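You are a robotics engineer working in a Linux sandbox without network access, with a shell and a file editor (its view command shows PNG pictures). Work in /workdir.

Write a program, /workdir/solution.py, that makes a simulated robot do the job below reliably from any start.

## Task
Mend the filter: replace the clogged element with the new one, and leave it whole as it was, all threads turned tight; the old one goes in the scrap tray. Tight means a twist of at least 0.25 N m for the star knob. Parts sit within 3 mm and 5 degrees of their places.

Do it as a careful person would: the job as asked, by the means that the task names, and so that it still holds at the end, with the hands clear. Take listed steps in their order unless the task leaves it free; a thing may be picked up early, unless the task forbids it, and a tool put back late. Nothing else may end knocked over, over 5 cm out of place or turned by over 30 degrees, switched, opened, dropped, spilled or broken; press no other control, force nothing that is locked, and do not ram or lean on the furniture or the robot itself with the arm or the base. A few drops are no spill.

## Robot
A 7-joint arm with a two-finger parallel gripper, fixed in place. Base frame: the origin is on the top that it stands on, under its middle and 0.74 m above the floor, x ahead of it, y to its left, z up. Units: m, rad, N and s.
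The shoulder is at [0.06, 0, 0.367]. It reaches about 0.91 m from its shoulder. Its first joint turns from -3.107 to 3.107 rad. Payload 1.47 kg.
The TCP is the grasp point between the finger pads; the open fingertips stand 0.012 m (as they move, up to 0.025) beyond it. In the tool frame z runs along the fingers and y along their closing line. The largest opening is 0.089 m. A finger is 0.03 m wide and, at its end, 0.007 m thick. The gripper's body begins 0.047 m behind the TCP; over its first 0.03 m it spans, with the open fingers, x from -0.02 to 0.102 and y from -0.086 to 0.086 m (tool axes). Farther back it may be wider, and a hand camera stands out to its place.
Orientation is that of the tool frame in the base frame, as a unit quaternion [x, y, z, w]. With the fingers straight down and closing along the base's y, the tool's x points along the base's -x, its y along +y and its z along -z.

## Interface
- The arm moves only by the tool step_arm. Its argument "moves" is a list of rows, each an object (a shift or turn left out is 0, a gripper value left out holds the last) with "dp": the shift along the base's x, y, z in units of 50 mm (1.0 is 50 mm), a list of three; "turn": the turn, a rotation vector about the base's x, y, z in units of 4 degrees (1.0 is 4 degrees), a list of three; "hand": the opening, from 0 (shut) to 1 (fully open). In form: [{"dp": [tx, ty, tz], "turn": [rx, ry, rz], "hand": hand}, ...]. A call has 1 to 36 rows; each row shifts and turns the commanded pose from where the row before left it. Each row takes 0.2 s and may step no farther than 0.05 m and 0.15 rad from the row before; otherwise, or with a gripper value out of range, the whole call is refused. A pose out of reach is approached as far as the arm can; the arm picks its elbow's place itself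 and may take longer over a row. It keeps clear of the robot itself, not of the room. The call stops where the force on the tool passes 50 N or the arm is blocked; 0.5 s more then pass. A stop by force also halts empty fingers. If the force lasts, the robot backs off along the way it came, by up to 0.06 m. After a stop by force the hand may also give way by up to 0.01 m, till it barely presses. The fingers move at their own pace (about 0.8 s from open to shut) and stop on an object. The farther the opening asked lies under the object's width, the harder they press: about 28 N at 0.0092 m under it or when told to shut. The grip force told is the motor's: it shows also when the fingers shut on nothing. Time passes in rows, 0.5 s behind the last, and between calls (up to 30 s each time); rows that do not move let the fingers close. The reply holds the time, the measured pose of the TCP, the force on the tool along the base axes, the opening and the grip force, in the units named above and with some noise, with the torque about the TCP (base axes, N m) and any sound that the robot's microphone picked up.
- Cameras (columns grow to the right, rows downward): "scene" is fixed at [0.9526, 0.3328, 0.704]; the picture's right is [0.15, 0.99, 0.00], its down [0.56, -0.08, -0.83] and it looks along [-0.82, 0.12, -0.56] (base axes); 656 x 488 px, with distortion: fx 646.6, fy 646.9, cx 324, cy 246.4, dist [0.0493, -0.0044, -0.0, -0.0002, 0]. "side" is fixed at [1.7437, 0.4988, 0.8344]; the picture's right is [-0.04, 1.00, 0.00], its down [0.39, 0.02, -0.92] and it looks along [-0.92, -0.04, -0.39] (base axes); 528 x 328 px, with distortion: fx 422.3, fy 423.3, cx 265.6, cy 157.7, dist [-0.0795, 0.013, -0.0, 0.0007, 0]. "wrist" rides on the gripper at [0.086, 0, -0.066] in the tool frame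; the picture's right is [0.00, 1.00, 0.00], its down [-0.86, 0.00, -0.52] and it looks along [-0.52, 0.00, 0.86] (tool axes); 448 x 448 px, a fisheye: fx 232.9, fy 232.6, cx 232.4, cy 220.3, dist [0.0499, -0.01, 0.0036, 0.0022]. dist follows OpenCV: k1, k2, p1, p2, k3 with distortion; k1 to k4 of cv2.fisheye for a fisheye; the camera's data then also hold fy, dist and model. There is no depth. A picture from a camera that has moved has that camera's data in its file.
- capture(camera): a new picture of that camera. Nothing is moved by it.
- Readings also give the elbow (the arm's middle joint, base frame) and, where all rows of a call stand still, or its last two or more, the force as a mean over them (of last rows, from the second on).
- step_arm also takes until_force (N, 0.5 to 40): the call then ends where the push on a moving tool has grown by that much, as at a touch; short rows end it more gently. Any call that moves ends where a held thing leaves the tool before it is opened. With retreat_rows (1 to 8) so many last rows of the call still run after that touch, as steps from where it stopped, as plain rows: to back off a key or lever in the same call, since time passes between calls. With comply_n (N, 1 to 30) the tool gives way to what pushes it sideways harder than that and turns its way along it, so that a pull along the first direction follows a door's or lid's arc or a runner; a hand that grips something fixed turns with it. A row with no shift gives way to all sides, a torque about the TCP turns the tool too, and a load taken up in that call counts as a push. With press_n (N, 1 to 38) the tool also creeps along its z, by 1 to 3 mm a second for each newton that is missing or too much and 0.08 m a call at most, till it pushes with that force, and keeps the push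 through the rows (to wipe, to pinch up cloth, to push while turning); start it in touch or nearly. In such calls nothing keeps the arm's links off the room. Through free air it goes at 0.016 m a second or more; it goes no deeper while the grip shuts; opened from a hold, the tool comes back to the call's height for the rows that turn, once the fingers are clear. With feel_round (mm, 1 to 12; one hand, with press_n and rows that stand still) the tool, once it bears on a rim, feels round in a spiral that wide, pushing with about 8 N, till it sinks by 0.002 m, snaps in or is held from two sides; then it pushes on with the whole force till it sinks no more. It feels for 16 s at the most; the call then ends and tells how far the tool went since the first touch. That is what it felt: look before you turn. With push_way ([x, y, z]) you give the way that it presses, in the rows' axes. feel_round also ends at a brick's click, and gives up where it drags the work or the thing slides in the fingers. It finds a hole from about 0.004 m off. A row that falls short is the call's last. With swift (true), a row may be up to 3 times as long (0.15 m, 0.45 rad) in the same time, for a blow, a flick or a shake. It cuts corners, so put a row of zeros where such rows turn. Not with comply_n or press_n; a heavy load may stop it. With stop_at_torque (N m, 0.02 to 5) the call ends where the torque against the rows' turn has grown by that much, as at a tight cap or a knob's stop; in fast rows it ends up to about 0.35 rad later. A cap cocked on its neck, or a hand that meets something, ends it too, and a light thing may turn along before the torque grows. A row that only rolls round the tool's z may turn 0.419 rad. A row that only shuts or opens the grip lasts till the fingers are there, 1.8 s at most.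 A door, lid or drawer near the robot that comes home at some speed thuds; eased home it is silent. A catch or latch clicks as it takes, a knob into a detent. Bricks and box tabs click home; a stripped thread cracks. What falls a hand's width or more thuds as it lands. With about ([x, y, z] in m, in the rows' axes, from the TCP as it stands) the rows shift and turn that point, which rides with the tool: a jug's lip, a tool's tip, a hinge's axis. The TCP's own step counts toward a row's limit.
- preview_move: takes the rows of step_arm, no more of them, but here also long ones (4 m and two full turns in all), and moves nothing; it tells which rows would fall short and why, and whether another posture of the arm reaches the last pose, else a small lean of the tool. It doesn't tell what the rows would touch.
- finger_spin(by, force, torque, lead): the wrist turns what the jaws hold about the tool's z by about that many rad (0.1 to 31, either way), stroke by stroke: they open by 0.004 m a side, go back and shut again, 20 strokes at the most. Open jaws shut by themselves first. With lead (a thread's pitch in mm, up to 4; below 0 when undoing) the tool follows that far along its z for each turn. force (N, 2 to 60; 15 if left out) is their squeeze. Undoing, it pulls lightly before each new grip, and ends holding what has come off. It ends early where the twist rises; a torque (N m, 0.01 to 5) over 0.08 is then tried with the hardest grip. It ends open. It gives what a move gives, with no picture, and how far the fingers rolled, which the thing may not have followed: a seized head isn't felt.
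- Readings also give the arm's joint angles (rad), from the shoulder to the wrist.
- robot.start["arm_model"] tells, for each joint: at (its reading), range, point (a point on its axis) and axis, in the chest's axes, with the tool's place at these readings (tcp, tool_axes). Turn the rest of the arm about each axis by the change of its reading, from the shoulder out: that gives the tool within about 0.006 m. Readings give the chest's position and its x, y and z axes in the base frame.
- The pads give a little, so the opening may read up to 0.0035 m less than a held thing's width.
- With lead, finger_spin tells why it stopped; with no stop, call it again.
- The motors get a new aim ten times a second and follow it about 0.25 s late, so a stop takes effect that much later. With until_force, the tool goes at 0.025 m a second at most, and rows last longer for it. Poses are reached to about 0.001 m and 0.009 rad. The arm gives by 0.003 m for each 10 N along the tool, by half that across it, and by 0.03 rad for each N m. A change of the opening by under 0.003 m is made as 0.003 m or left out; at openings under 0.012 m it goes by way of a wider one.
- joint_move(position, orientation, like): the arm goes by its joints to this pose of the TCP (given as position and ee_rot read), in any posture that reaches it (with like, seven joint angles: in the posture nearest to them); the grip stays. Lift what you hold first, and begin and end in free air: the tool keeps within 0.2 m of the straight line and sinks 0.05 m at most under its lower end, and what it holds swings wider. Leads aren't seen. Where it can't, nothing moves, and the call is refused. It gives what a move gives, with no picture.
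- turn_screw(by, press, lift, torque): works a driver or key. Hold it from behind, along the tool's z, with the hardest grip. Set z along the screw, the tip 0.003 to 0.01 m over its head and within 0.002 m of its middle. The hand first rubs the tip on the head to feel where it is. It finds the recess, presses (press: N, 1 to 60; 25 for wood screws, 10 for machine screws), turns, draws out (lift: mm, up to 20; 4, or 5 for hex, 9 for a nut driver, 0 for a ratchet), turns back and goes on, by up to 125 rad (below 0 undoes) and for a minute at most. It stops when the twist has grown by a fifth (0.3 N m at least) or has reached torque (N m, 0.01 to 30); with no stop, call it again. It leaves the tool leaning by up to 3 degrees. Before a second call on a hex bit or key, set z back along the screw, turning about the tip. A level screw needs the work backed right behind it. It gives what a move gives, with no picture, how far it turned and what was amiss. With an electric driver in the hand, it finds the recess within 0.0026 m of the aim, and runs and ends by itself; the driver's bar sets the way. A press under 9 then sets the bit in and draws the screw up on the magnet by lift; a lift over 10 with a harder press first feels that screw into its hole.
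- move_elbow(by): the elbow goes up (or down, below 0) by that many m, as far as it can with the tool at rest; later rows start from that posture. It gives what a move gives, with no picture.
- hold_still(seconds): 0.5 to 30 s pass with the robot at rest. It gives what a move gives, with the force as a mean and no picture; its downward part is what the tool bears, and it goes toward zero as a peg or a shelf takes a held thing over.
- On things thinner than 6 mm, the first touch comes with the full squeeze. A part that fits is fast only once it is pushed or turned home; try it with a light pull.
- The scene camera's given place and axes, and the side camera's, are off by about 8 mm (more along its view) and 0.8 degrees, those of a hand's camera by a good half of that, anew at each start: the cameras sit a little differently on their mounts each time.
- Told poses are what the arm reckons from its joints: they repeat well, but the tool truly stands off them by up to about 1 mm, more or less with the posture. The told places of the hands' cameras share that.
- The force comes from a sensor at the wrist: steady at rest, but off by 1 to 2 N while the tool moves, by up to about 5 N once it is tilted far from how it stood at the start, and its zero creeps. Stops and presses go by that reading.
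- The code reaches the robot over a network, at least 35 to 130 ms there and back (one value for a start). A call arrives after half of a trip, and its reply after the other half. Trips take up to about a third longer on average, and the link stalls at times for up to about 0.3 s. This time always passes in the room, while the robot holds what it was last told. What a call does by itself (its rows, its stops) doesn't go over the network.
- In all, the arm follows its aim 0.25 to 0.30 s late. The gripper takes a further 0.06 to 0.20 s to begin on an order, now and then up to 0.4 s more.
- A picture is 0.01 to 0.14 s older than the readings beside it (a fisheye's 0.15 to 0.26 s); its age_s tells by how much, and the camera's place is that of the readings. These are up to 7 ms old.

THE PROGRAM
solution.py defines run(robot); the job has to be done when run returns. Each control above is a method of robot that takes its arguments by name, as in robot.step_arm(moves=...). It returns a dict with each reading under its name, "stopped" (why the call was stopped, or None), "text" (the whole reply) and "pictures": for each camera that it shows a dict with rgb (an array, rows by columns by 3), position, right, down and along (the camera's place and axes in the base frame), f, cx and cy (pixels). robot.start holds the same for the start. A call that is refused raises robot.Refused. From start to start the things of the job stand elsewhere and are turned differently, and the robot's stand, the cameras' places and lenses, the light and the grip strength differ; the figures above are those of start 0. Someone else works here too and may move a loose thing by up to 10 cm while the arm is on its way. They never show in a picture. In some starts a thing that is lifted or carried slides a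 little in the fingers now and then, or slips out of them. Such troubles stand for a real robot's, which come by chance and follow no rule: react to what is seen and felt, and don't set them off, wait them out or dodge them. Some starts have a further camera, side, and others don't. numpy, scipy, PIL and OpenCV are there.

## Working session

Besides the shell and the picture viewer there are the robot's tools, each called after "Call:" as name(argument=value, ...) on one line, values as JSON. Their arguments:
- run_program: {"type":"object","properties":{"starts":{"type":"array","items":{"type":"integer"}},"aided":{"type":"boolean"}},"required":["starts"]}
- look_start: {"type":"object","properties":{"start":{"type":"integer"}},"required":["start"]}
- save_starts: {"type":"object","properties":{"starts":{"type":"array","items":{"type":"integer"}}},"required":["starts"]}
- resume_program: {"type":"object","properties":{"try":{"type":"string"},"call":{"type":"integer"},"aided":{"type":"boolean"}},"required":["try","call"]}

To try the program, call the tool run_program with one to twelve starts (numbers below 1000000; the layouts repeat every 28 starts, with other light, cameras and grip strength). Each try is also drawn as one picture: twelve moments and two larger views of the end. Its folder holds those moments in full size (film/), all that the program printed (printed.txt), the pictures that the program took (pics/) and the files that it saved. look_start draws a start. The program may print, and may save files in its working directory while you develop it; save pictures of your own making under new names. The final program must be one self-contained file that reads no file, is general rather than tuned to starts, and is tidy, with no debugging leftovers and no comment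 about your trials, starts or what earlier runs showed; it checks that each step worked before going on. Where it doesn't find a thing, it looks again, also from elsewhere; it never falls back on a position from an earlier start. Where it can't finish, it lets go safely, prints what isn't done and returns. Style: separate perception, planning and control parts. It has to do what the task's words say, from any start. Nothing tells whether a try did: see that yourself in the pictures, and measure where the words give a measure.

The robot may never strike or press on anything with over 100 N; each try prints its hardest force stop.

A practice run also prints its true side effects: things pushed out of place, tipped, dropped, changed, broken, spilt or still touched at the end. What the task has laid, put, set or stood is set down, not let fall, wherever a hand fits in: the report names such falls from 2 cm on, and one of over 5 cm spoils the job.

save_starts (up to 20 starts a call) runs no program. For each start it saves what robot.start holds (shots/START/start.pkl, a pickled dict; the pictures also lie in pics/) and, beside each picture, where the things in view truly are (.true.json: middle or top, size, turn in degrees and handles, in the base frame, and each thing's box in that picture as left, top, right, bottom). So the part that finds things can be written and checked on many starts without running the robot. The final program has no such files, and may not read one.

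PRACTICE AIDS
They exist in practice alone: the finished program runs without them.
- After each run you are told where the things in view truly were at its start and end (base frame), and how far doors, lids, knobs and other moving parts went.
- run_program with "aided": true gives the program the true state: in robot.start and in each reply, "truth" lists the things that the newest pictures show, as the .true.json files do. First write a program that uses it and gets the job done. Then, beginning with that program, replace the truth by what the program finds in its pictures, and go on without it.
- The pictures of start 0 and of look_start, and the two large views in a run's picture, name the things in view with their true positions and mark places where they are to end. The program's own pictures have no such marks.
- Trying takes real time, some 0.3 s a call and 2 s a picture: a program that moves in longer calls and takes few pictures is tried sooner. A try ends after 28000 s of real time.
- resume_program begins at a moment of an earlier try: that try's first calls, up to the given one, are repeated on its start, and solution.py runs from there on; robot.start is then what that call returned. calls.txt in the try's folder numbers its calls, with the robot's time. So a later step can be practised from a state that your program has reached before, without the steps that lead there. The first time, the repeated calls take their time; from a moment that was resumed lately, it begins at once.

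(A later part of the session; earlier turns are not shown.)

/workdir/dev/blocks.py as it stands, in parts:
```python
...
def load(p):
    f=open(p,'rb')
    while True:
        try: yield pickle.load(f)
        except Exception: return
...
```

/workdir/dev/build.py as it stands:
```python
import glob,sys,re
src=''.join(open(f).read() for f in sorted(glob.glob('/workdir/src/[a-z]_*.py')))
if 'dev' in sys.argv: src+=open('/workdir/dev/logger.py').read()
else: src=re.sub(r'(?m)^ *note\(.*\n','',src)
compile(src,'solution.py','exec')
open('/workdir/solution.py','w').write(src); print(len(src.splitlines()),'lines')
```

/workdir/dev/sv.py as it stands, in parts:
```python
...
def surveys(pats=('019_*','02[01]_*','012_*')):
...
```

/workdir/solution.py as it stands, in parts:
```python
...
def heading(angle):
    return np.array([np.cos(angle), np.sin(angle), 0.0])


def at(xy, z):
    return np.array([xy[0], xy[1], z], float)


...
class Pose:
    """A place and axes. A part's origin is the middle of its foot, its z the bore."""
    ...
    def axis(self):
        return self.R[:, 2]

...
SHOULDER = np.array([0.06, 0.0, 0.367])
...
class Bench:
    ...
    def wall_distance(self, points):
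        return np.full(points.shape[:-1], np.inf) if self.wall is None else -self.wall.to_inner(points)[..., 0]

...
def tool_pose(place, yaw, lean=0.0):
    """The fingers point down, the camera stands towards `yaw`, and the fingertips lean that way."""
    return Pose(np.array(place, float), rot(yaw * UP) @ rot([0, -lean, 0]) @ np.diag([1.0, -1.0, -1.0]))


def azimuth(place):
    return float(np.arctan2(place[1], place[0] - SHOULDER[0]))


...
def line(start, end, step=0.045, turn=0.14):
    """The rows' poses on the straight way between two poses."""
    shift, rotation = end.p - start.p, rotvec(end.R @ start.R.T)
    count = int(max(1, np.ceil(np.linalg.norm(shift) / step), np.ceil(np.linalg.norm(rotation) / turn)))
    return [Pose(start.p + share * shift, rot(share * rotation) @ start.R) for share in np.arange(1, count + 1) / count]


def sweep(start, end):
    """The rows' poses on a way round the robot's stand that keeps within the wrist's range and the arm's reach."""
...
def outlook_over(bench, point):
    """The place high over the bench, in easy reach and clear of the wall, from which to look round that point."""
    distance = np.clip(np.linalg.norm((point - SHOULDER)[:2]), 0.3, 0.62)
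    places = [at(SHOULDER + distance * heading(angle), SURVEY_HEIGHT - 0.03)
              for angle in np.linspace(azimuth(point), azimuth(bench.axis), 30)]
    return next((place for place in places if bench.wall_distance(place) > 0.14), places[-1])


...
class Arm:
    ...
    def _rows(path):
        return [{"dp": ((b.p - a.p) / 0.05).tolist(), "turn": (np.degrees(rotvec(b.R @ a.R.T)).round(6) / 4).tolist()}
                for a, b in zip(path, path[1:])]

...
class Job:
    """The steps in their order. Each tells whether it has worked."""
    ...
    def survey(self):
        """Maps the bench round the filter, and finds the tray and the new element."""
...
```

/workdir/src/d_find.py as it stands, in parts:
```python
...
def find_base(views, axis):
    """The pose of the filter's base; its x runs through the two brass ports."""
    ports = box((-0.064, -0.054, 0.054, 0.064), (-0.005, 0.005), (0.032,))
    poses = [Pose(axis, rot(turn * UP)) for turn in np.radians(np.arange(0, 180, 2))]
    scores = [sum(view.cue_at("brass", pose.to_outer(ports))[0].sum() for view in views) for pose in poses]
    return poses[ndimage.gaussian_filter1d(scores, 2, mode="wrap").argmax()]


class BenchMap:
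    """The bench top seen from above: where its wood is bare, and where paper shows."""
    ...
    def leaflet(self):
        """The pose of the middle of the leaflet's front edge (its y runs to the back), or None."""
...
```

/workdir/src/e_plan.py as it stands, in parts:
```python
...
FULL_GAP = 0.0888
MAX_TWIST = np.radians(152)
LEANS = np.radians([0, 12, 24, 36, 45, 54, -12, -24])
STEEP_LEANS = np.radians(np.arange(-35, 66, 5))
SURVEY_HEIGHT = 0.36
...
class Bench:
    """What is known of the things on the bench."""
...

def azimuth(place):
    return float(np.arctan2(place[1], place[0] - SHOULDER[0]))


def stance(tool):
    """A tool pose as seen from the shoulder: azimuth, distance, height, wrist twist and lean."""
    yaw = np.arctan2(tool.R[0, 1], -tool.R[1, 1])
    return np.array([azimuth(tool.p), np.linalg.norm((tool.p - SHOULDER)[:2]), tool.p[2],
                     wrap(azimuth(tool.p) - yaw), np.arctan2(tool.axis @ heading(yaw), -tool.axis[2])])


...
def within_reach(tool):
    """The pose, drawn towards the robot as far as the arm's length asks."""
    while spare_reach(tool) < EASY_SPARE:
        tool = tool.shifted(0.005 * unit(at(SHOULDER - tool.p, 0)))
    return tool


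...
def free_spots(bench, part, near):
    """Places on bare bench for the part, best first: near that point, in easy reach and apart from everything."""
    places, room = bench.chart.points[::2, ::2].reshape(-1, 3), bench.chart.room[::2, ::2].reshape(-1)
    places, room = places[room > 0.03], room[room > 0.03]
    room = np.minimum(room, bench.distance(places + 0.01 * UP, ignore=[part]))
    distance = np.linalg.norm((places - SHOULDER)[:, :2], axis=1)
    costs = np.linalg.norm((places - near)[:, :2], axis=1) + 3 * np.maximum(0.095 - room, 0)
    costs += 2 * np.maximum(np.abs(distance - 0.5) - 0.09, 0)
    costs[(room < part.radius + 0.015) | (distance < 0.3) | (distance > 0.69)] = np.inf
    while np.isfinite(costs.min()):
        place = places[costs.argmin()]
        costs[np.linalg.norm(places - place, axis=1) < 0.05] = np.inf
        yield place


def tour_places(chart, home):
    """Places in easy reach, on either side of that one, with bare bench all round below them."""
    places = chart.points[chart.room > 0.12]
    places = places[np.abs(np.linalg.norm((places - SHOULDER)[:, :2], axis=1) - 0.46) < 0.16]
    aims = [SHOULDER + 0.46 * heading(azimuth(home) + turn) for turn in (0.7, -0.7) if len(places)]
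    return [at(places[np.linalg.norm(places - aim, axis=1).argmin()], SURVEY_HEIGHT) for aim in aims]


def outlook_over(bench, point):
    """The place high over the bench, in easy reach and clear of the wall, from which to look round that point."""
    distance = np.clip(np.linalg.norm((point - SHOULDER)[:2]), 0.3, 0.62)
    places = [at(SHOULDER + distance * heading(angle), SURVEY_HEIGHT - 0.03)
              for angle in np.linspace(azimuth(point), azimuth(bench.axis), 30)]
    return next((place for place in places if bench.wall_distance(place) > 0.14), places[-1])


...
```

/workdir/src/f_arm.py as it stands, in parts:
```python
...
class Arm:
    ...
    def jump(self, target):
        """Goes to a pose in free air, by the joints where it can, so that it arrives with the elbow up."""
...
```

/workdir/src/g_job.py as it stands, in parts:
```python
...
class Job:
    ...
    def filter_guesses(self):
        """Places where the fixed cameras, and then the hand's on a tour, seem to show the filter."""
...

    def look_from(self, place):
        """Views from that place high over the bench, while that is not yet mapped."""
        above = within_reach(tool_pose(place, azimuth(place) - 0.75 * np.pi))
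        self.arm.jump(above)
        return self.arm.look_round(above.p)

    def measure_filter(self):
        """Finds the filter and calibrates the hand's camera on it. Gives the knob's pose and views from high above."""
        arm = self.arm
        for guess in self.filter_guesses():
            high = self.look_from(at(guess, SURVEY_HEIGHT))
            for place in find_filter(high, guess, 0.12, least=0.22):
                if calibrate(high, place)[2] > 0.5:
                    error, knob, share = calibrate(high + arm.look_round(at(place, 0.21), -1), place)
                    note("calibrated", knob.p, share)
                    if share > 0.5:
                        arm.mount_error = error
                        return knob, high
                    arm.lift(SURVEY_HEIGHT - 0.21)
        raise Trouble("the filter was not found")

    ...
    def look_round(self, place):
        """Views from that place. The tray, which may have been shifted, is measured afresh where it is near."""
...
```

```bash
cd /workdir && cp solution.py dev/tour_test_053.py && python3 dev/build.py dev && cat >> solution.py <<'E'

def _do(job):
    arm = job.arm; home = arm.aim; out = open('prev.txt', 'w')
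    def prev(tag, poses):
        picked = np.unique(np.linspace(0, len(poses) - 1, 30).round().astype(int))
        try: t = arm.robot.preview_move(moves=arm._rows([arm.aim] + [poses[i] for i in picked]))['text']
        except arm.robot.Refused as e: t = 'REF ' + str(e)
        print(tag, '::', t.replace('\n', ' | ')[-330:], file=out, flush=True)
    az = azimuth(home.p)
    prev('roll at home', sweep(home, tool_pose(home.p, az - 0.75 * np.pi)))
    prev('roll other way', sweep(home, tool_pose(home.p, az + 0.75 * np.pi)))
    for r, z in product((0.36, 0.46, 0.56, 0.62), (0.33, 0.36, 0.40, 0.44)):
        p = at(SHOULDER + r * heading(az), z)
        a = Pose(p, home.R)
        prev('r%.2f z%.2f' % (r, z), line(home, a) + sweep(a, tool_pose(p, az - 0.75 * np.pi)))
Job.do = _do
E
```

```text
1833 lines
```

Call:
run_program(starts=[405], aided=true)

```text
start 405: the program ran to its end; ended at 3 s after 19 calls; force stops 0; side effects: none; picture: runs/054_start405/film.png
truly, at the start (base frame, m): new element middle [0.049, 0.653, 0.04], turned -52.0 degrees; filter bowl middle [0.127, 0.509, 0.092], turned -135.0 degrees; star knob middle [0.127, 0.509, 0.156], turned -135.0 degrees; scrap tray top [0.297, 0.65, 0.004], turned -135.0 degrees
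truly, at the end (base frame, m): new element middle [0.049, 0.653, 0.04], turned -52.0 degrees; filter bowl middle [0.127, 0.509, 0.092], turned -135.0 degrees; star knob middle [0.127, 0.509, 0.156], turned -135.0 degrees; scrap tray top [0.297, 0.65, 0.004], turned -135.0 degrees
The filter is mended.
```

```bash
cd /workdir && cut -c1-330 runs/054_start405/prev.txt
```

```text
roll at home :: every row is in reach
roll other way :: every row is in reach
r0.36 z0.33 :: every row is in reach
r0.36 z0.36 :: every row is in reach
r0.36 z0.40 :: every row is in reach
r0.36 z0.44 :: every row is in reach
r0.46 z0.33 :: every row is in reach
r0.46 z0.36 :: every row is in reach
r0.46 z0.40 :: every row is in reach
r0.46 z0.44 :: every row is in reach
r0.56 z0.33 :: every row is in reach
r0.56 z0.36 :: every row is in reach
r0.56 z0.40 :: every row is in reach
r0.56 z0.44 :: every row is in reach
r0.62 z0.33 :: every row is in reach
r0.62 z0.36 :: every row is in reach
r0.62 z0.40 :: every row is in reach
r0.62 z0.44 :: every row is in reach
```

View /workdir/runs/053_start405/film/06_2s.png

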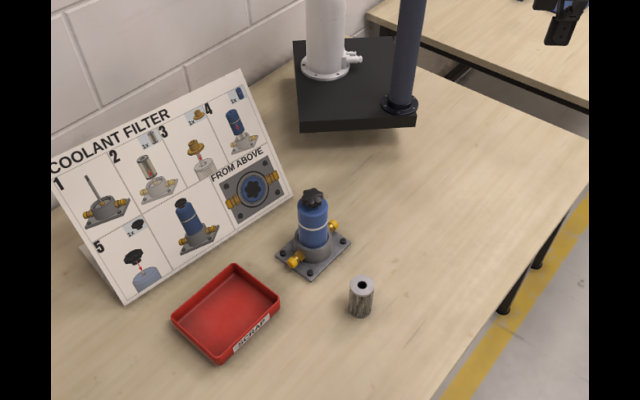

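```bash
cd /workdir && ls runs/053_start405/pics shots/13/pics shots/13 shots/23/pics; python3 - <<'E'
import cv2,numpy as np,glob
ims=[]
for p in ['shots/13/pics/000_scene.png','shots/23/pics/000_scene.png','start0/pics/000_side.png','shots/1/pics/000_scene.png']:
    im=cv2.imread(p)
    if im is None: print('no',p); continue
    ims.append(cv2.resize(im,(600,int(600*im.shape[0]/im.shape[1]))))
h=max(i.shape[0] for i in ims); ims=[np.pad(i,((0,h-i.shape[0]),(0,0),(0,0))) for i in ims]
while len(ims)<4: ims.append(ims[0]*0)
cv2.imwrite('v.png',np.vstack([np.hstack(ims[:2]),np.hstack(ims[2:])]))
E
```

```text
runs/053_start405/pics:
000_scene.json
000_scene.png
000_side.json
000_side.png
000_wrist.json
000_wrist.png

shots/13:
pics
start.pkl

shots/13/pics:
000_scene.json
000_scene.png
000_scene.true.json
000_side.json
000_side.png
000_side.true.json
000_wrist.json
000_wrist.png
000_wrist.true.json

shots/23/pics:
000_scene.json
000_scene.png
000_scene.true.json
000_side.json
000_side.png
000_side.true.json
000_wrist.json
000_wrist.png
000_wrist.true.json
```

View /workdir/v.png

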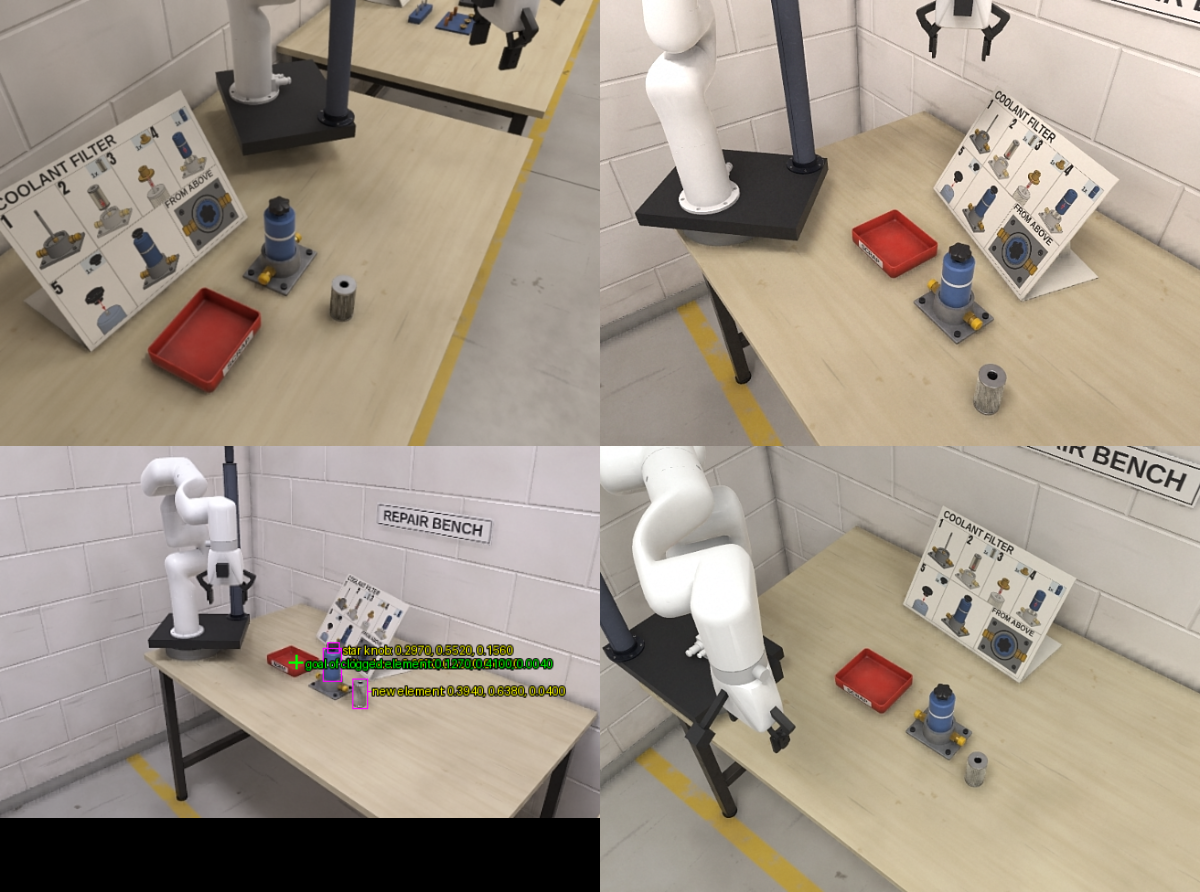

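```bash
cd /workdir && python3 - <<'E'
import json,numpy as np,cv2
np.set_printoptions(precision=3,suppress=True)
for s,pix in ((13,[(336,118)]),(23,[(806-600,164)])):
    j=json.load(open(f'shots/{s}/pics/000_scene.json')); im=cv2.imread(f'shots/{s}/pics/000_scene.png'); k=im.shape[1]/600
    f=j.get('f',j.get('fx'))
    for u,v in pix:
        d=np.array(j['along'])+(u*k-j['cx'])/f*np.array(j['right'])+(v*k-j['cy'])/f*np.array(j['down']); p=np.array(j['position'])
        print(s,p+d*(0.105-p[2])/d[2])
Q=np.load('dev/Q.npy'); az=np.degrees(np.arctan2(Q[:,8],Q[:,7]-.06))
print('az range',az.min(),az.max(), 'q1',Q[:,0].min(),Q[:,0].max())
print(np.histogram(az,bins=np.arange(-180,181,15)))
m=az>105; print(Q[m][::max(1,m.sum()//25)])
import glob
for s in range(28):
    t=json.load(open(f'shots/{s}/pics/000_scene.true.json'))
    t=t if isinstance(t,list) else t.get('things',t)
    o=[]
    for e in t:
        p=e.get('middle',e.get('top')); o.append('%s %4.0f/%.2f'%(e['name'].split()[-1],np.degrees(np.arctan2(p[1],p[0]-.06)),np.hypot(p[0]-.06,p[1])))
    print(s,o)
E
```

```text
13 [-0.115  0.159  0.105]
23 [-0.107  0.165  0.105]
az range -116.35205669536658 123.81723712640412 q1 -3.06 2.749
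(array([   0,    0,    0,    0,   19,  270, 1159, 2906,  676, 2533, 2784,
        493,  537,  768,  487, 2732, 3805, 1777,  402,   44,   13,    0,
          0,    0]), array([-180, -165, -150, -135, -120, -105,  -90,  -75,  -60,  -45,  -30,
        -15,    0,   15,   30,   45,   60,   75,   90,  105,  120,  135,
        150,  165,  180]))
[[ 1.724 -0.192  0.106  1.916  0.021  1.415 -1.312 -0.054  0.407  0.442]
 [ 2.334 -0.201 -0.229  2.154 -0.047  1.185 -1.016 -0.145  0.363  0.36 ]
 [ 1.922  0.532 -0.122  1.311  0.063  1.304  2.32  -0.102  0.599  0.33 ]
 [ 1.723  0.538  0.159  1.306 -0.082  1.307  0.829 -0.102  0.599  0.33 ]
 [ 1.382  0.62   0.67   1.297 -0.379  1.349 -2.15  -0.102  0.599  0.33 ]
 [ 1.635  0.668  0.337  1.99  -0.405  0.546 -0.726 -0.146  0.483  0.064]
 [ 1.662  0.759  0.298  1.958 -0.447  0.49  -0.698 -0.146  0.484  0.029]
 [ 1.6    0.614  0.377  1.998 -0.387  0.597 -0.738 -0.145  0.484  0.088]
 [ 1.855  0.143  0.084  1.859 -0.01   1.14   2.365 -0.122  0.48   0.33 ]
 [ 1.717  0.148  0.23   1.857 -0.038  1.143  0.812 -0.122  0.48   0.33 ]
 [ 1.55   0.15   0.407  1.866 -0.063  1.134 -2.311 -0.122  0.48   0.33 ]
 [ 1.869  1.047  0.389  1.428 -0.796  1.321 -0.372 -0.149  0.485  0.029]
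 [ 2.147 -0.188 -0.086  2.194 -0.016  1.138 -1.072 -0.134  0.368  0.344]
 [ 2.073  0.253 -0.223  1.723  0.054  1.173  2.192 -0.102  0.52   0.33 ]
 [ 1.845  0.258  0.035  1.705 -0.014  1.178  2.363 -0.104  0.522  0.33 ]
 [ 1.67   0.262  0.234  1.71  -0.066  1.175  0.829 -0.104  0.522  0.33 ]
 [ 1.363  0.3    0.588  1.71  -0.178  1.182 -2.236 -0.105  0.522  0.33 ]
 [ 1.74   0.319  0.443  1.445 -0.136  1.408 -0.955 -0.223  0.485  0.404]
 [ 1.784  0.379  0.45   1.133 -0.162  1.665 -0.773 -0.222  0.485  0.483]
 [ 1.822 -0.164  0.126  2.082  0.019  1.222  2.339 -0.101  0.397  0.374]
 [ 1.955 -0.161  0.     2.08   0.002  1.222  0.785 -0.101  0.398  0.373]
 [ 2.218 -0.164 -0.246  2.079 -0.044  1.225 -2.321 -0.101  0.398  0.374]
 [ 1.904  0.532 -0.084  1.307  0.044  1.307  2.33  -0.107  0.597  0.33 ]
 [ 1.707  0.538  0.194  1.307 -0.103  1.307  0.84  -0.107  0.597  0.33 ]
 [ 1.37   0.627  0.703  1.302 -0.396  1.351 -2.138 -0.108  0.597  0.33 ]
 [-0.178  0.674  2.426  2.473 -0.447  1.244  2.759 -0.108  0.28   0.33 ]
 [-0.178  0.674  2.426  2.471 -0.447  1.244  2.758 -0.108  0.281  0.33 ]
 [-0.169  0.677  2.419  2.471 -0.452  1.248  2.728 -0.108  0.281  0.33 ]
 [-0.124  0.707  2.491  2.265 -0.407  1.48   2.735 -0.108  0.28   0.41 ]]Traceback (most recent call last):
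  File "<stdin>", line 19, in <module>
TypeError: 'NoneType' object is not subscriptable
```

```bash
cd /workdir && head -c 600 shots/0/pics/000_scene.true.json; echo; python3 - <<'E'
import json,numpy as np,glob,pickle
for s in range(28):
    t=json.load(open(f'shots/{s}/pics/000_scene.true.json'))
    t=t if isinstance(t,list) else t.get('things',t)
    o=[]
    for e in t:
        p=next((v for k,v in e.items() if isinstance(v,list) and len(v)==3 and k in('middle','top','position','centre','center')),None)
        if p is None or 'bowl' in e['name']: continue
        o.append('%s %4.0f/%.2f'%(e['name'].split()[-1][:4],np.degrees(np.arctan2(p[1],p[0]-.06)),np.hypot(p[0]-.06,p[1])))
    p=pickle.load(open(f'shots/{s}/start.pkl','rb'))['position']
    print(s,o,'home %4.0f'%np.degrees(np.arctan2(p[1],p[0]-.06)))
E
```

```text
{"time_s": 0.0, "things": [{"name": "new element", "centre": [0.394, 0.638, 0.04], "size": [0.044, 0.044, 0.08], "yaw": 67.0, "tilt": 0, "foot_top_z": [0.0, 0.08], "box": [460, 373, 502, 440]}, {"name": "filter bowl", "centre": [0.297, 0.552, 0.092], "size": [0.058, 0.058, 0.104], "yaw": 45.0, "tilt": 0, "foot_top_z": [0.04, 0.144], "box": [380, 298, 427, 373]}, {"name": "star knob", "centre": [0.297, 0.552, 0.156], "size": [0.04, 0.04, 0.024], "yaw": 45.0, "tilt": 0, "foot_top_z": [0.144, 0.169], "box": [392, 285, 423, 311]}, {"name": "scrap tray", "top": [0.127, 0.41, 0.004], "size": [0.154,
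0 ['elem   62/0.72', 'knob   67/0.60', 'tray   81/0.42'] home   33
1 ['elem  -80/0.70', 'knob  -73/0.58', 'tray  -60/0.38'] home -118
2 ['elem  -67/0.65', 'knob  -79/0.61', 'tray  -70/0.40', 'tray  -70/0.40'] home  -96
3 ['elem  -10/0.59', 'knob    8/0.55', 'tray   17/0.34', 'leaf   45/0.57'] home   48
4 ['elem  -69/0.68', 'knob  -74/0.62', 'tray  -63/0.42', 'tray  -63/0.42'] home  -77
5 ['elem  -32/0.63', 'knob  -34/0.47', 'tray  -21/0.26', 'leaf    1/0.55', 'tray  -21/0.26'] home   12
6 ['elem   71/0.41', 'knob   71/0.51', 'tray   91/0.34', 'tray   91/0.34', 'leaf   95/0.72'] home   98
7 ['elem  -24/0.74', 'knob  -31/0.57', 'tray  -20/0.37', 'tray  -20/0.37'] home  -17
8 ['elem   36/0.67', 'knob   47/0.56', 'tray   52/0.34', 'leaf   78/0.52', 'tray   52/0.34'] home   65
9 ['elem  -73/0.76', 'knob  -74/0.62', 'tray  -63/0.42', 'tray  -63/0.42'] home  -65
10 ['elem   73/0.72', 'knob   76/0.53', 'tray   96/0.38', 'tray   96/0.38', 'leaf   90/0.71'] home   88
11 ['elem   57/0.38', 'knob   69/0.48', 'tray   74/0.70'] home   27
12 ['elem  -22/0.70', 'knob  -26/0.59', 'tray  -13/0.40'] home   14
13 ['elem   91/0.65', 'knob   83/0.51', 'tray   70/0.69'] home  126
14 ['elem   83/0.68', 'knob   69/0.59', 'tray   60/0.38', 'tray   60/0.38'] home   31
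15 ['elem  -83/0.46', 'knob  -74/0.62', 'tray  -63/0.42'] home -105
16 ['elem  -33/0.30', 'knob  -31/0.52', 'tray  -37/0.74', 'leaf  -57/0.48'] home  -56
17 ['elem  -25/0.74', 'knob  -31/0.57', 'tray  -20/0.37'] home   13
18 ['elem  -28/0.65', 'knob  -23/0.49', 'tray   -4/0.32', 'tray   -4/0.32'] home   30
19 ['elem  -68/0.74', 'knob  -74/0.62', 'tray  -63/0.42', 'tray  -63/0.42'] home  -74
20 ['elem  -13/0.54', 'knob  -20/0.45', 'tray    3/0.28', 'tray    3/0.28'] home  -46
21 ['elem   18/0.68', 'knob   25/0.54', 'tray   43/0.37', 'tray   43/0.37'] home   78
22 ['elem   46/0.38', 'knob   73/0.58', 'tray   76/0.79'] home   23
23 ['elem   60/0.71', 'knob   73/0.58', 'tray   91/0.41', 'leaf   99/0.68', 'tray   91/0.41'] home  105
24 ['elem  -31/0.79', 'knob  -25/0.54', 'tray   -9/0.35', 'tray   -9/0.35'] home   -7
25 ['elem  -32/0.64', 'knob  -28/0.48', 'tray  -12/0.28', 'tray  -12/0.28'] home  -43
26 ['elem   36/0.56', 'knob   47/0.56', 'tray   52/0.34'] home   -3
27 ['elem   51/0.69', 'knob   57/0.57', 'tray   68/0.37'] home   23
```

```bash
cd /workdir && cat dev/ed.py && python3 - <<'E'
import sys; sys.path.insert(0,'dev')
def edit(p,a,b):
    s=open(p).read(); assert s.count(a)==1,(p,a,s.count(a)); open(p,'w').write(s.replace(a,b))
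P='src/e_plan.py'; G='src/g_job.py'
edit(P,"MAX_TWIST = np.radians(152)\n","MAX_TWIST = np.radians(152)\nLEFTMOST = np.radians(105)  # farther round, the arm comes near the post on its stand\n")
edit(P,'''def azimuth(place):
    return float(np.arctan2(place[1], place[0] - SHOULDER[0]))
''','''def azimuth(place):
    return np.arctan2(place[..., 1], place[..., 0] - SHOULDER[0])


def stretch(place):
    """The level distance from the shoulder."""
    return np.hypot(place[..., 1], place[..., 0] - SHOULDER[0])
''')
edit(P,"np.array([azimuth(tool.p), np.linalg.norm((tool.p - SHOULDER)[:2]), tool.p[2],","np.array([azimuth(tool.p), stretch(tool.p), tool.p[2],")
edit(P,"    distance = np.linalg.norm((places - SHOULDER)[:, :2], axis=1)\n    costs =","    distance = stretch(places)\n    costs =")
edit(P,"costs[(room < part.radius + 0.015) | (distance < 0.3) | (distance > 0.69)] = np.inf","costs[(room < part.radius + 0.015) | (distance < 0.3) | (distance > 0.69) | (azimuth(places) > LEFTMOST)] = np.inf")
edit(P,'''def tour_places(chart, home):''','''def lookout(point, height):
    """The place at that height, in easy reach, that comes nearest to being over the point."""
    return at(SHOULDER + np.clip(stretch(point), 0.3, 0.62) * heading(min(azimuth(point), LEFTMOST)), height)


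def tour_places(chart, home):''')
edit(P,"places = places[np.abs(np.linalg.norm((places - SHOULDER)[:, :2], axis=1) - 0.46) < 0.16]","places = places[(np.abs(stretch(places) - 0.46) < 0.16) & (azimuth(places) < LEFTMOST)]")
edit(P,"return [at(places[np.linalg.norm(places - aim, axis=1).argmin()], SURVEY_HEIGHT) for aim in aims]","return [places[np.linalg.norm(places - aim, axis=1).argmin()] for aim in aims]")
edit(P,'''    distance = np.clip(np.linalg.norm((point - SHOULDER)[:2]), 0.3, 0.62)
    places = [at(SHOULDER + distance * heading(angle), SURVEY_HEIGHT - 0.03)
''','''    places = [lookout(SHOULDER + stretch(point) * heading(angle), SURVEY_HEIGHT - 0.03)
''')
edit(G,'''    def look_from(self, place):
        """Views from that place high over the bench, while that is not yet mapped."""
        above = within_reach(tool_pose(place, azimuth(place) - 0.75 * np.pi))
        self.arm.jump(above)
        return self.arm.look_round(above.p)
''','''    def look_from(self, point):
        """Views from high over that point, while the bench is not yet mapped."""
        place = lookout(point, SURVEY_HEIGHT)
        self.arm.jump(tool_pose(place, azimuth(place) - 0.75 * np.pi))
        return self.arm.look_round(place)
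''')
edit(G,'''        for guess in self.filter_guesses():
            high = self.look_from(at(guess, SURVEY_HEIGHT))
''','''        for guess in filter(workable, self.filter_guesses()):
            high = self.look_from(guess)
''')
edit(P,'''def lookout(point, height):''','''def workable(point):
    """Whether the arm can get at that point of the bench."""
    return 0.2 < stretch(point) < 0.8 and azimuth(point) < LEFTMOST + 0.2


def lookout(point, height):''')
E
grep -n "azimuth(" src/*.py | grep -v "def " | wc -l; grep -n "like = " -A3 src/f_arm.py
```

```text
def edit(p,*pairs):
    s=open(p).read()
    for a,b in pairs:
        assert s.count(a)==1,(p,a,s.count(a))
        s=s.replace(a,b)
    open(p,'w').write(s)
def between(p,a,b,new):
    s=open(p).read(); i=s.index(a); j=s.index(b,i) if b else len(s)
    open(p,'w').write(s[:i]+new+s[j:])
18
99:        like = [azimuth(target.p), 0.4, 0, 1.7, 0, 1.0, stance(target)[3]]
100-        try:
101-            self._read(self.robot.joint_move(position=target.p.tolist(), like=like,
102-                                             orientation=Rotation.from_matrix(target.R).as_quat().tolist()))
```

```bash
cd /workdir && python3 dev/build.py dev && cat >> solution.py <<'E'

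def _do(job):
    job.arm.fixed_cameras = []
    print('guesses', [g[:2].round(2).tolist() for g in filter(workable, job.filter_guesses())], 'stopped', job.arm.stopped)
    job.survey(); print('axis', job.bench.axis.round(3), 'wall %.2f' % job.bench.wall_distance(job.bench.axis))
    for near in (SHOULDER + r * heading(azimuth(job.bench.axis) + 0.9) for r in (0.25, 0.7)):
        n = len(job.look_round(outlook_over(job.bench, near)))
        print('look', n, 'az %.0f' % np.degrees(azimuth(job.arm.pose.p)), 'wall %.2f' % job.bench.wall_distance(job.arm.pose.p), end='; ')
Job.do = _do
E
awk 'length>120' src/*.py
```

```text
1848 lines
                note("TURN", part.name, np.degrees([pose.tilt, tilt]), np.degrees(stance(tool)[3:]), 'r%.2f pinch %.3f w %.3f' % (stance(tool)[1], gripped.pinch_z, gripped.grip_width))
```

Call:
run_program(starts=[405,425,421,415,414,426,430], aided=true)

```text
start 405: the program ran to its end; ended at 29 s after 20 calls; force stops 0; side effects: none; picture: runs/055_start405/film.png
truly, at the start (base frame, m): new element middle [0.049, 0.653, 0.04], turned -52.0 degrees; filter bowl middle [0.127, 0.509, 0.092], turned -135.0 degrees; star knob middle [0.127, 0.509, 0.156], turned -135.0 degrees; scrap tray top [0.297, 0.65, 0.004], turned -135.0 degrees
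truly, at the end (base frame, m): new element middle [0.049, 0.653, 0.04], turned -52.0 degrees; filter bowl middle [0.127, 0.509, 0.092], turned -135.0 degrees; star knob middle [0.127, 0.509, 0.156], turned -135.0 degrees; scrap tray top [0.297, 0.65, 0.004], turned -135.0 degrees
Stopped, since the arm was stopped: the arm was blocked; the commanded pose is now the measured one. Not done: unscrew the star knob; take the bowl off; take the brass cap off; put the clogged element in the scrap tray; fit the new element; fit the brass cap; fit the bowl; screw the star knob on tight.

start 425: the program ran to its end; ended at 106 s after 75 calls; force stops 0; side effects: none; picture: runs/055_start425/film.png
truly, at the start (base frame, m): new element middle [0.591, -0.337, 0.04], turned 165.0 degrees; filter bowl middle [0.445, -0.262, 0.092], turned -45.0 degrees; star knob middle [0.445, -0.262, 0.156], turned -45.0 degrees; scrap tray top [0.304, -0.092, 0.004], turned -45.0 degrees
truly, at the end (base frame, m): new element middle [0.591, -0.337, 0.04], turned 165.0 degrees; filter bowl middle [0.445, -0.262, 0.092], turned -45.0 degrees; star knob middle [0.445, -0.262, 0.156], turned -45.0 degrees; scrap tray top [0.304, -0.092, 0.004], turned -45.0 degrees; coolant filter leaflet middle [0.607, 0.014, 0.133], turned -41.0 degrees
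guesses [[0.45, -0.26], [0.45, -0.26], [0.45, -0.26]] stopped None
axis [ 0.446 -0.262  0.   ] wall 0.52
look 4 az 17 wall 0.35; look 4 az 3 wall 0.15; The filter is mended.

start 421: the program ran to its end; ended at 105 s after 75 calls; force stops 0; side effects: none; picture: runs/055_start421/film.png
truly, at the start (base frame, m): new element middle [0.178, -0.686, 0.04], turned -46.0 degrees; filter bowl middle [0.23, -0.55, 0.092], turned -90.0 degrees; star knob middle [0.23, -0.55, 0.156], turned -90.0 degrees; scrap tray top [0.25, -0.33, 0.004], turned -90.0 degrees
truly, at the end (base frame, m): new element middle [0.178, -0.686, 0.04], turned -46.0 degrees; filter bowl middle [0.23, -0.55, 0.092], turned -90.0 degrees; star knob middle [0.23, -0.55, 0.156], turned -90.0 degrees; scrap tray top [0.25, -0.33, 0.004], turned -90.0 degrees; coolant filter leaflet middle [0.603, -0.427, 0.133], turned -97.0 degrees
guesses [[0.24, -0.53], [0.25, -0.48], [0.23, -0.55]] stopped None
axis [ 0.23  -0.551  0.   ] wall 0.52
look 4 az -21 wall 0.41; look 4 az -30 wall 0.15; The filter is mended.

start 415: the program ran to its end; ended at 114 s after 75 calls; force stops 0; side effects: none; picture: runs/055_start415/film.png
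truly, at the start (base frame, m): new element middle [0.418, 0.616, 0.04], turned -47.0 degrees; filter bowl middle [0.226, 0.552, 0.092], turned 45.0 degrees; star knob middle [0.226, 0.552, 0.156], turned 45.0 degrees; scrap tray top [0.056, 0.41, 0.004], turned 45.0 degrees; coolant filter leaflet middle [-0.048, 0.667, 0.133], turned 29.0 degrees; scrap tray middle [0.056, 0.41, 0.018], turned 45.0 degrees
truly, at the end (base frame, m): new element middle [0.418, 0.616, 0.04], turned -47.0 degrees; filter bowl middle [0.226, 0.552, 0.092], turned 45.0 degrees; star knob middle [0.226, 0.552, 0.156], turned 45.0 degrees; scrap tray top [0.056, 0.41, 0.004], turned 45.0 degrees; coolant filter leaflet middle [-0.048, 0.667, 0.133], turned 29.0 degrees
guesses [[0.22, 0.55], [0.23, 0.55], [0.23, 0.55]] stopped None
axis [0.227 0.551 0.   ] wall 0.52
look 4 az 105 wall 0.54; look 4 az 105 wall 0.26; The filter is mended.

start 414: the program ran to its end; ended at 110 s after 75 calls; force stops 0; side effects: none; picture: runs/055_start414/film.png
truly, at the start (base frame, m): new element middle [0.327, 0.272, 0.04], turned 56.0 degrees; filter bowl middle [0.23, 0.55, 0.092], turned -90.0 degrees; star knob middle [0.23, 0.55, 0.156], turned -90.0 degrees; scrap tray top [0.25, 0.77, 0.004], turned -90.0 degrees
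truly, at the end (base frame, m): new element middle [0.327, 0.272, 0.04], turned 56.0 degrees; filter bowl middle [0.23, 0.55, 0.092], turned -90.0 degrees; star knob middle [0.23, 0.55, 0.156], turned -90.0 degrees; scrap tray top [0.25, 0.77, 0.004], turned -90.0 degrees
guesses [[0.22, 0.54], [0.22, 0.54], [0.23, 0.55]] stopped None
axis [0.23 0.55 0.  ] wall 0.52
look 4 az 105 wall 0.77; look 4 az 105 wall 0.85; The filter is mended.

start 426: the program ran to its end; ended at 109 s after 75 calls; force stops 0; side effects: none; picture: runs/055_start426/film.png
truly, at the start (base frame, m): new element middle [0.192, 0.39, 0.04], turned 25.0 degrees; filter bowl middle [0.226, 0.481, 0.092], turned 45.0 degrees; star knob middle [0.226, 0.481, 0.156], turned 45.0 degrees; scrap tray top [0.057, 0.339, 0.004], turned 45.0 degrees
truly, at the end (base frame, m): new element middle [0.192, 0.39, 0.04], turned 25.0 degrees; filter bowl middle [0.226, 0.481, 0.092], turned 45.0 degrees; star knob middle [0.226, 0.481, 0.156], turned 45.0 degrees; scrap tray top [0.057, 0.339, 0.004], turned 45.0 degrees; coolant filter leaflet middle [0.003, 0.714, 0.133], turned 39.0 degrees
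guesses [[0.23, 0.49], [0.23, 0.48], [0.23, 0.48]] stopped None
axis [0.226 0.48  0.   ] wall 0.52
look 4 az 105 wall 0.49; look 4 az 105 wall 0.21; The filter is mended.

start 430: the program ran to its end; ended at 113 s after 75 calls; force stops 0; side effects: none; picture: runs/055_start430/film.png
truly, at the start (base frame, m): new element middle [0.266, 0.686, 0.04], turned -111.0 degrees; filter bowl middle [0.191, 0.516, 0.092], turned 45.0 degrees; star knob middle [0.191, 0.516, 0.156], turned 45.0 degrees; scrap tray top [0.021, 0.375, 0.004], turned 45.0 degrees; scrap tray middle [0.021, 0.375, 0.018], turned 45.0 degrees
truly, at the end (base frame, m): new element middle [0.266, 0.686, 0.04], turned -111.0 degrees; filter bowl middle [0.191, 0.516, 0.092], turned 45.0 degrees; star knob middle [0.191, 0.516, 0.156], turned 45.0 degrees; scrap tray top [0.021, 0.375, 0.004], turned 45.0 degrees; coolant filter leaflet middle [0.066, 0.705, 0.133], turned 45.0 degrees
guesses [[0.19, 0.51], [0.19, 0.51], [0.2, 0.51]] stopped None
axis [0.192 0.516 0.   ] wall 0.49
look 4 az 105 wall 0.50; look 4 az 105 wall 0.22; The filter is mended.
```

```bash
cd /workdir && cat > dev/q.py <<'E'
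import pickle,numpy as np,sys
np.set_printoptions(precision=2,suppress=True,linewidth=200)
f=open(f'runs/{sys.argv[1]}/log.pkl','rb'); i=-1
a,b=(int(x) for x in sys.argv[2:4]) if len(sys.argv)>2 else (0,9999)
while True:
    try: n,kw,r=pickle.load(f)
    except EOFError: break
    i+=1
    if n=='capture' or not a<=i<=b: continue
    if isinstance(r,str): print(i,n,np.array(kw.get('position',[])),r); continue
    if 'position' not in r: continue
    p=np.array(r['position'])
    print(i,n[:5],np.array(kw.get('position',[])),p,'az %.0f'%np.degrees(np.arctan2(p[1],p[0]-.06)),np.array(r['joint angles'] if 'joint angles' in r else r['joint_angles']),'elb',np.array(r['elbow']),np.array(r['contact_force']),r.get('stopped') or '')
E
python3 dev/q.py 055_start405; echo; python3 dev/q.py 055_start415 0 30
```

```text
0 start [] [-0.22  0.49  0.4 ] az 120 [ 1.74  0.32  0.44  1.45 -0.14  1.41 -0.95] elb [0.01 0.13 0.63] [0. 0. 0.] 
1 joint [-0.09  0.54  0.36] [-0.09  0.54  0.36] az 105 [ 1.8   0.29  0.03  1.57 -0.01  1.28  2.36] elb [0.03 0.13 0.63] [-0.1 -0.3  0. ] 
2 step_ [] [-0.09  0.54  0.36] az 105 [ 1.8   0.29  0.03  1.57 -0.01  1.27  2.36] elb [0.03 0.13 0.63] [ 0.  -0.1  0. ] 
4 step_ [] [-0.09  0.54  0.36] az 105 [ 1.68  0.3   0.18  1.57 -0.06  1.28  0.82] elb [0.04 0.13 0.63] [-0.2 -0.1  0.2] 
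6 step_ [] [-0.09  0.54  0.36] az 105 [ 1.49  0.32  0.41  1.57 -0.13  1.28 -0.7 ] elb [0.05 0.14 0.63] [ 0.  -0.1  0.1] 
8 step_ [] [-0.09  0.54  0.36] az 105 [ 1.35  0.34  0.58  1.57 -0.19  1.29 -2.23] elb [0.06 0.14 0.63] [-0.1  0.   0.1] 
10 joint [-0.02  0.31  0.36] [-0.02  0.31  0.36] az 105 [ 1.76 -0.54  0.06  2.44  0.03  1.24  2.33] elb [ 0.08 -0.1   0.65] [0.2 0.2 0.2] 
11 step_ [] [-0.02  0.31  0.36] az 105 [ 1.76 -0.54  0.06  2.44  0.03  1.24  2.32] elb [ 0.08 -0.1   0.65] [0.  0.2 0.1] 
13 step_ [] [-0.02  0.31  0.36] az 105 [ 2.09 -0.55 -0.21  2.44 -0.11  1.25  0.89] elb [ 0.12 -0.09  0.64] [0.  0.1 0. ] 
15 step_ [] [-0.02  0.31  0.36] az 105 [ 2.44 -0.62 -0.49  2.43 -0.29  1.28 -0.51] elb [ 0.18 -0.07  0.63] [-0.1  0.   0. ] 
17 step_ [] [-0.02  0.31  0.36] az 105 [ 2.68 -0.71 -0.67  2.42 -0.42  1.34 -1.95] elb [ 0.22 -0.04  0.62] [0.2 0.1 0. ] 
19 joint [0.05 0.34 0.36] [-0.02  0.31  0.36] az 104 [ 2.62 -0.69 -0.62  2.42 -0.4   1.33 -1.71] elb [ 0.21 -0.05  0.62] [0.1 0.1 0. ] the arm was blocked; the commanded pose is now the measured one
20 step_ [] [-0.02  0.31  0.44] az 105 [ 2.64 -0.68 -0.55  2.19 -0.35  1.55 -1.73] elb [ 0.2  -0.05  0.62] [-0.1  0.2 -0.1] 

0 start [] [0.07 0.52 0.42] az 89 [ 1.45  0.13  0.11  1.61 -0.01  1.4  -1.58] elb [0.07 0.09 0.65] [0. 0. 0.] 
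1 joint [0.07 0.52 0.36] [0.07 0.52 0.36] az 89 [ 1.54  0.14  0.01  1.77 -0.    1.23  2.36] elb [0.06 0.09 0.65] [-0.2 -0.1  0. ] 
2 step_ [] [0.07 0.52 0.36] az 89 [ 1.54  0.14  0.01  1.77 -0.    1.23  2.36] elb [0.06 0.09 0.65] [-0.2 -0.2 -0.3] 
4 step_ [] [0.07 0.52 0.36] az 89 [ 1.42  0.14  0.15  1.78 -0.02  1.23  0.81] elb [0.07 0.09 0.65] [ 0.1 -0.1  0.1] 
6 step_ [] [0.07 0.52 0.36] az 89 [ 1.29  0.15  0.28  1.77 -0.04  1.23 -0.75] elb [0.07 0.09 0.65] [ 0.  -0.2  0. ] 
8 step_ [] [0.07 0.52 0.36] az 89 [ 1.17  0.15  0.41  1.78 -0.07  1.23 -2.31] elb [0.08 0.09 0.65] [0.1 0.1 0.3] 
10 joint [0.19 0.28 0.36] [0.19 0.28 0.36] az 65 [ 1.07 -0.59  0.05  2.48  0.03  1.25  2.33] elb [ 0.   -0.1   0.64] [0. 0. 0.] 
11 step_ [] [0.19 0.28 0.36] az 65 [ 1.07 -0.59  0.05  2.48  0.03  1.25  2.33] elb [ 0.   -0.1   0.64] [ 0.  -0.1  0.3] 
13 step_ [] [0.19 0.28 0.36] az 65 [ 1.43 -0.61 -0.24  2.47 -0.14  1.27  0.93] elb [ 0.06 -0.13  0.64] [-0.1  0.   0.1] 
15 step_ [] [0.19 0.28 0.36] az 65 [ 1.8  -0.7  -0.53  2.46 -0.34  1.32 -0.45] elb [ 0.12 -0.14  0.62] [ 0.  -0.2  0.2] 
17 step_ [] [0.19 0.28 0.36] az 65 [ 2.18 -0.9  -0.76  2.44 -0.58  1.46 -1.78] elb [ 0.21 -0.15  0.58] [ 0.1 -0.2  0.1] 
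19 joint [0.36 0.35 0.36] [0.36 0.35 0.36] az 50 [ 1.01 -0.05 -0.13  2.01 -0.01  1.19  2.36] elb [0.09 0.03 0.66] [-0.1 -0.1  0.1] 
20 step_ [] [0.36 0.35 0.36] az 50 [ 1.01 -0.06 -0.13  2.01 -0.01  1.19  2.36] elb [0.09 0.03 0.66] [ 0.  -0.2  0.1] 
22 step_ [] [0.36 0.35 0.36] az 50 [ 1.   -0.06 -0.13  2.01 -0.01  1.19  0.79] elb [0.09 0.03 0.66] [0.2 0.  0.1] 
24 step_ [] [0.36 0.35 0.36] az 50 [ 1.   -0.05 -0.12  2.   -0.01  1.19 -0.78] elb [0.09 0.03 0.66] [ 0.1 -0.1  0.1] 
26 step_ [] [0.36 0.35 0.36] az 50 [ 0.99 -0.05 -0.12  2.   -0.01  1.19 -2.35] elb [0.09 0.03 0.66] [0.1 0.  0.1] 
28 joint [0.36 0.35 0.36] [0.35 0.35 0.36] az 50 [ 0.79 -0.06  0.09  2.01  0.    1.18  2.35] elb [0.08 0.03 0.66] [0.1 0.2 0.1] 
29 step_ [] [0.35 0.35 0.36] az 50 [ 0.79 -0.06  0.08  2.01  0.    1.18  2.35] elb [0.08 0.03 0.66] [0.2 0.2 0.1] 
```

```bash
cd /workdir && cat dev/sv.py dev/pl.py | head -60; ls dev; ls runs/055_start405/pics | head -20
```

```text
# survey data cache: S=[dict(name,T,scene(View pics),high,low,error,knob)]
exec(open('/workdir/dev/rp.py').read())
import os
def surveys(pats=('019_*','02[01]_*','012_*')):
    for d in sorted(sum((glob.glob('/workdir/runs/'+p) for p in pats),[])):
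        name=os.path.basename(d); L=log(name)[:22]
        if len(L)<20: continue
        T={}
        for i in range(len(L)): T.update(truth(L,i))
        caps=[i for i in range(len(L)) if L[i][0]=='capture']
        W=[i for i in caps if L[i][1]['camera']=='wrist'][:8]; Sc=[i for i in caps if L[i][1]['camera']=='scene']
        f=f'/tmp/cal_{name}.pkl'
        if not os.path.exists(f):
            V=[view_at(L,i) for i in W]; pl=find_filter([view_at(L,Sc[0])])[0]; pl=find_filter(V[:4],pl,0.1)[0]
            e,k,sh=calibrate(V,pl); pickle.dump((e,k.p,k.R,sh),open(f,'wb'))
        e,p,R,sh=pickle.load(open(f,'rb'))
        V=[view_at(L,i,e) for i in W]
        yield dict(name=name,T=T,scene0=view_at(L,Sc[0]),scene=view_at(L,Sc[1]),high=V[:4],low=V[4:],error=e,knob=Pose(p,R),share=sh)
import glob,pickle,json,time
exec(''.join(open(f).read() for f in sorted(glob.glob('/workdir/src/[a-e]_*.py'))))
np.set_printoptions(precision=2,suppress=True,linewidth=170)
def load(st):
    D=pickle.load(open(f'/workdir/runs/010_start{st}/log.pkl','rb'))
    V=[View(l['pic'],Pose(l['p'],l['R']),l['gap']) if l['cam']=='wrist' else View(l['pic']) for l in D['log']]
    T={t['name']:t for l in D['log'] for t in l['truth']}
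    return D,V,T
STS=[4,6,11,13,15,16,22,24,36,42]
def overlay(view,items,size=400,pad=12):
    allp=np.vstack([view.project(pose.to_outer(model_edges(part,pose,view,cov)[0])) for part,pose,cov in items])
    c=(allp.min(0)+allp.max(0))/2; w=(allp.max(0)-allp.min(0)).max()+2*pad; s=size/w
    M=np.array([[s,0,size/2-s*c[0]],[0,s,size/2-s*c[1]]])
    im=cv2.warpAffine((view.rgb*(0.7+0.3*view.valid[...,None])).astype(np.uint8),M,(size,size),flags=cv2.INTER_CUBIC)
    for p in allp: cv2.circle(im,tuple(np.round((M@[*p,1])*8).astype(int)),8,(0,255,0),-1,cv2.LINE_AA,3)
    return im
def show(ims,cols):
    ims=list(ims); ims+=[np.zeros_like(ims[0])]*(-len(ims)%cols)
    cv2.imwrite('/workdir/v.png',np.vstack([np.hstack(ims[i:i+cols]) for i in range(0,len(ims),cols)])[...,::-1])
def overlay(view,items,size=400,pad=8,reach=1.5):
    allp=np.vstack([view.project(pose.to_outer(model_edges(part,pose,view,cov)[0])) for part,pose,cov in items])
    c=(allp.min(0)+allp.max(0))/2; w=(allp.max(0)-allp.min(0)).max()+2*pad; s=size/w
    M=np.array([[s,0,size/2-s*c[0]],[0,s,size/2-s*c[1]]])
    im=cv2.warpAffine((view.rgb*(0.7+0.3*view.valid[...,None])).astype(np.uint8),M,(size,size),flags=cv2.INTER_CUBIC)
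    def dot(p,col): cv2.circle(im,tuple(np.round((M@[*p,1])*8).astype(int)),8,col,-1,cv2.LINE_AA,3)
    for p in allp: dot(p,(255,0,0))
    for part,pose,cov in items:
        for p in match_edges(part,pose,view,reach,cov)[1]: dot(p,(0,255,0))
    return im
Q.npy
ax.py
ax2.py
base.py
blocks.py
build.py
c1.py
c2.py
c3.py
c4.py
c5.py
c6.py
c7.py
c8.py
calls.py
close.py
dr.py
ed.py
exp_drop.py
exp_prev.py
fin.py
inject.py
inv.py
inv2.py
inv3.py
lk.py
lk2.py
logger.py
mc.py
mc2.py
mont.py
n.sh
nat.py
nat2.py
pl.py
q.py
resume.py
resume2.py
rp.py
rs.py
seq.py
slides.py
sv.py
t1.py
t10.py
t11.py
t2.py
t3.py
t4.py
t5.py
t6.py
t7.py
t8.py
t9.py
tour_test_053.py
tray.py
why.py
000_scene.json
000_scene.png
000_side.json
000_side.png
000_wrist.json
000_wrist.png
004_wrist.json
004_wrist.png
006_wrist.json
006_wrist.png
008_wrist.json
008_wrist.png
011_wrist.json
011_wrist.png
015_wrist.json
015_wrist.png
017_wrist.json
017_wrist.png
020_wrist.json
020_wrist.png
```

```bash
cd /workdir && cat > dev/walls.py <<'E'
exec(open('/workdir/dev/sv.py').read())
W={}
for s in surveys():
    lay=int(s['name'].split('start')[1])%28
    if lay in W: continue
    chart=BenchMap(s['high'],s['knob'].p); b=Bench(find_base(s['high'],at(s['knob'].p,0)),chart,chart.leaflet())
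    if b.wall is None: print(lay,'none'); continue
    n=b.wall.R[:,0]; W[lay]=(n,b.wall.p@n)
    print(lay,'normal %4.0f'%np.degrees(b.wall.yaw),'filter-wall %.2f'%b.wall_distance(b.axis),'shoulder-wall %.2f'%b.wall_distance(SHOULDER),'filter az %.0f'%np.degrees(azimuth(b.axis)),flush=True)
pickle.dump(W,open('/workdir/dev/W.pkl','wb'))
E
timeout 570 python3 dev/walls.py | sort -n
```

```text
0 normal  136 filter-wall 0.51 shoulder-wall 0.73 filter az 67
1 normal   -0 filter-wall 0.52 shoulder-wall 0.69 filter az -73
2 normal   -0 filter-wall 0.52 shoulder-wall 0.64 filter az -79
3 normal   90 filter-wall 0.52 shoulder-wall 0.60 filter az 8
4 normal   -0 filter-wall 0.52 shoulder-wall 0.69 filter az -74
5 normal   44 filter-wall 0.52 shoulder-wall 0.62 filter az -34
6 normal  136 filter-wall 0.53 shoulder-wall 0.74 filter az 71
7 normal   44 filter-wall 0.51 shoulder-wall 0.66 filter az -31
8 normal  136 filter-wall 0.51 shoulder-wall 0.53 filter az 47
9 normal   -0 filter-wall 0.52 shoulder-wall 0.68 filter az -74
10 normal  136 filter-wall 0.50 shoulder-wall 0.76 filter az 76
11 normal   -0 filter-wall 0.52 shoulder-wall 0.69 filter az 69
12 normal   44 filter-wall 0.51 shoulder-wall 0.71 filter az -26
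13 normal  -46 filter-wall 0.53 shoulder-wall 0.21 filter az 83
14 normal  180 filter-wall 0.52 shoulder-wall 0.30 filter az 69
15 normal   -0 filter-wall 0.53 shoulder-wall 0.69 filter az -74
16 normal -136 filter-wall 0.51 shoulder-wall 0.37 filter az -31
17 normal   44 filter-wall 0.52 shoulder-wall 0.67 filter az -31
18 normal   44 filter-wall 0.52 shoulder-wall 0.71 filter az -23
19 normal   -0 filter-wall 0.52 shoulder-wall 0.68 filter az -74
20 normal   44 filter-wall 0.51 shoulder-wall 0.71 filter az -20
21 normal   90 filter-wall 0.52 shoulder-wall 0.75 filter az 25
23 normal  134 filter-wall 0.52 shoulder-wall 0.80 filter az 73
24 normal   44 filter-wall 0.51 shoulder-wall 0.71 filter az -25
25 normal   46 filter-wall 0.52 shoulder-wall 0.65 filter az -28
26 normal  136 filter-wall 0.51 shoulder-wall 0.52 filter az 47
27 normal  134 filter-wall 0.52 shoulder-wall 0.65 filter az 57
```

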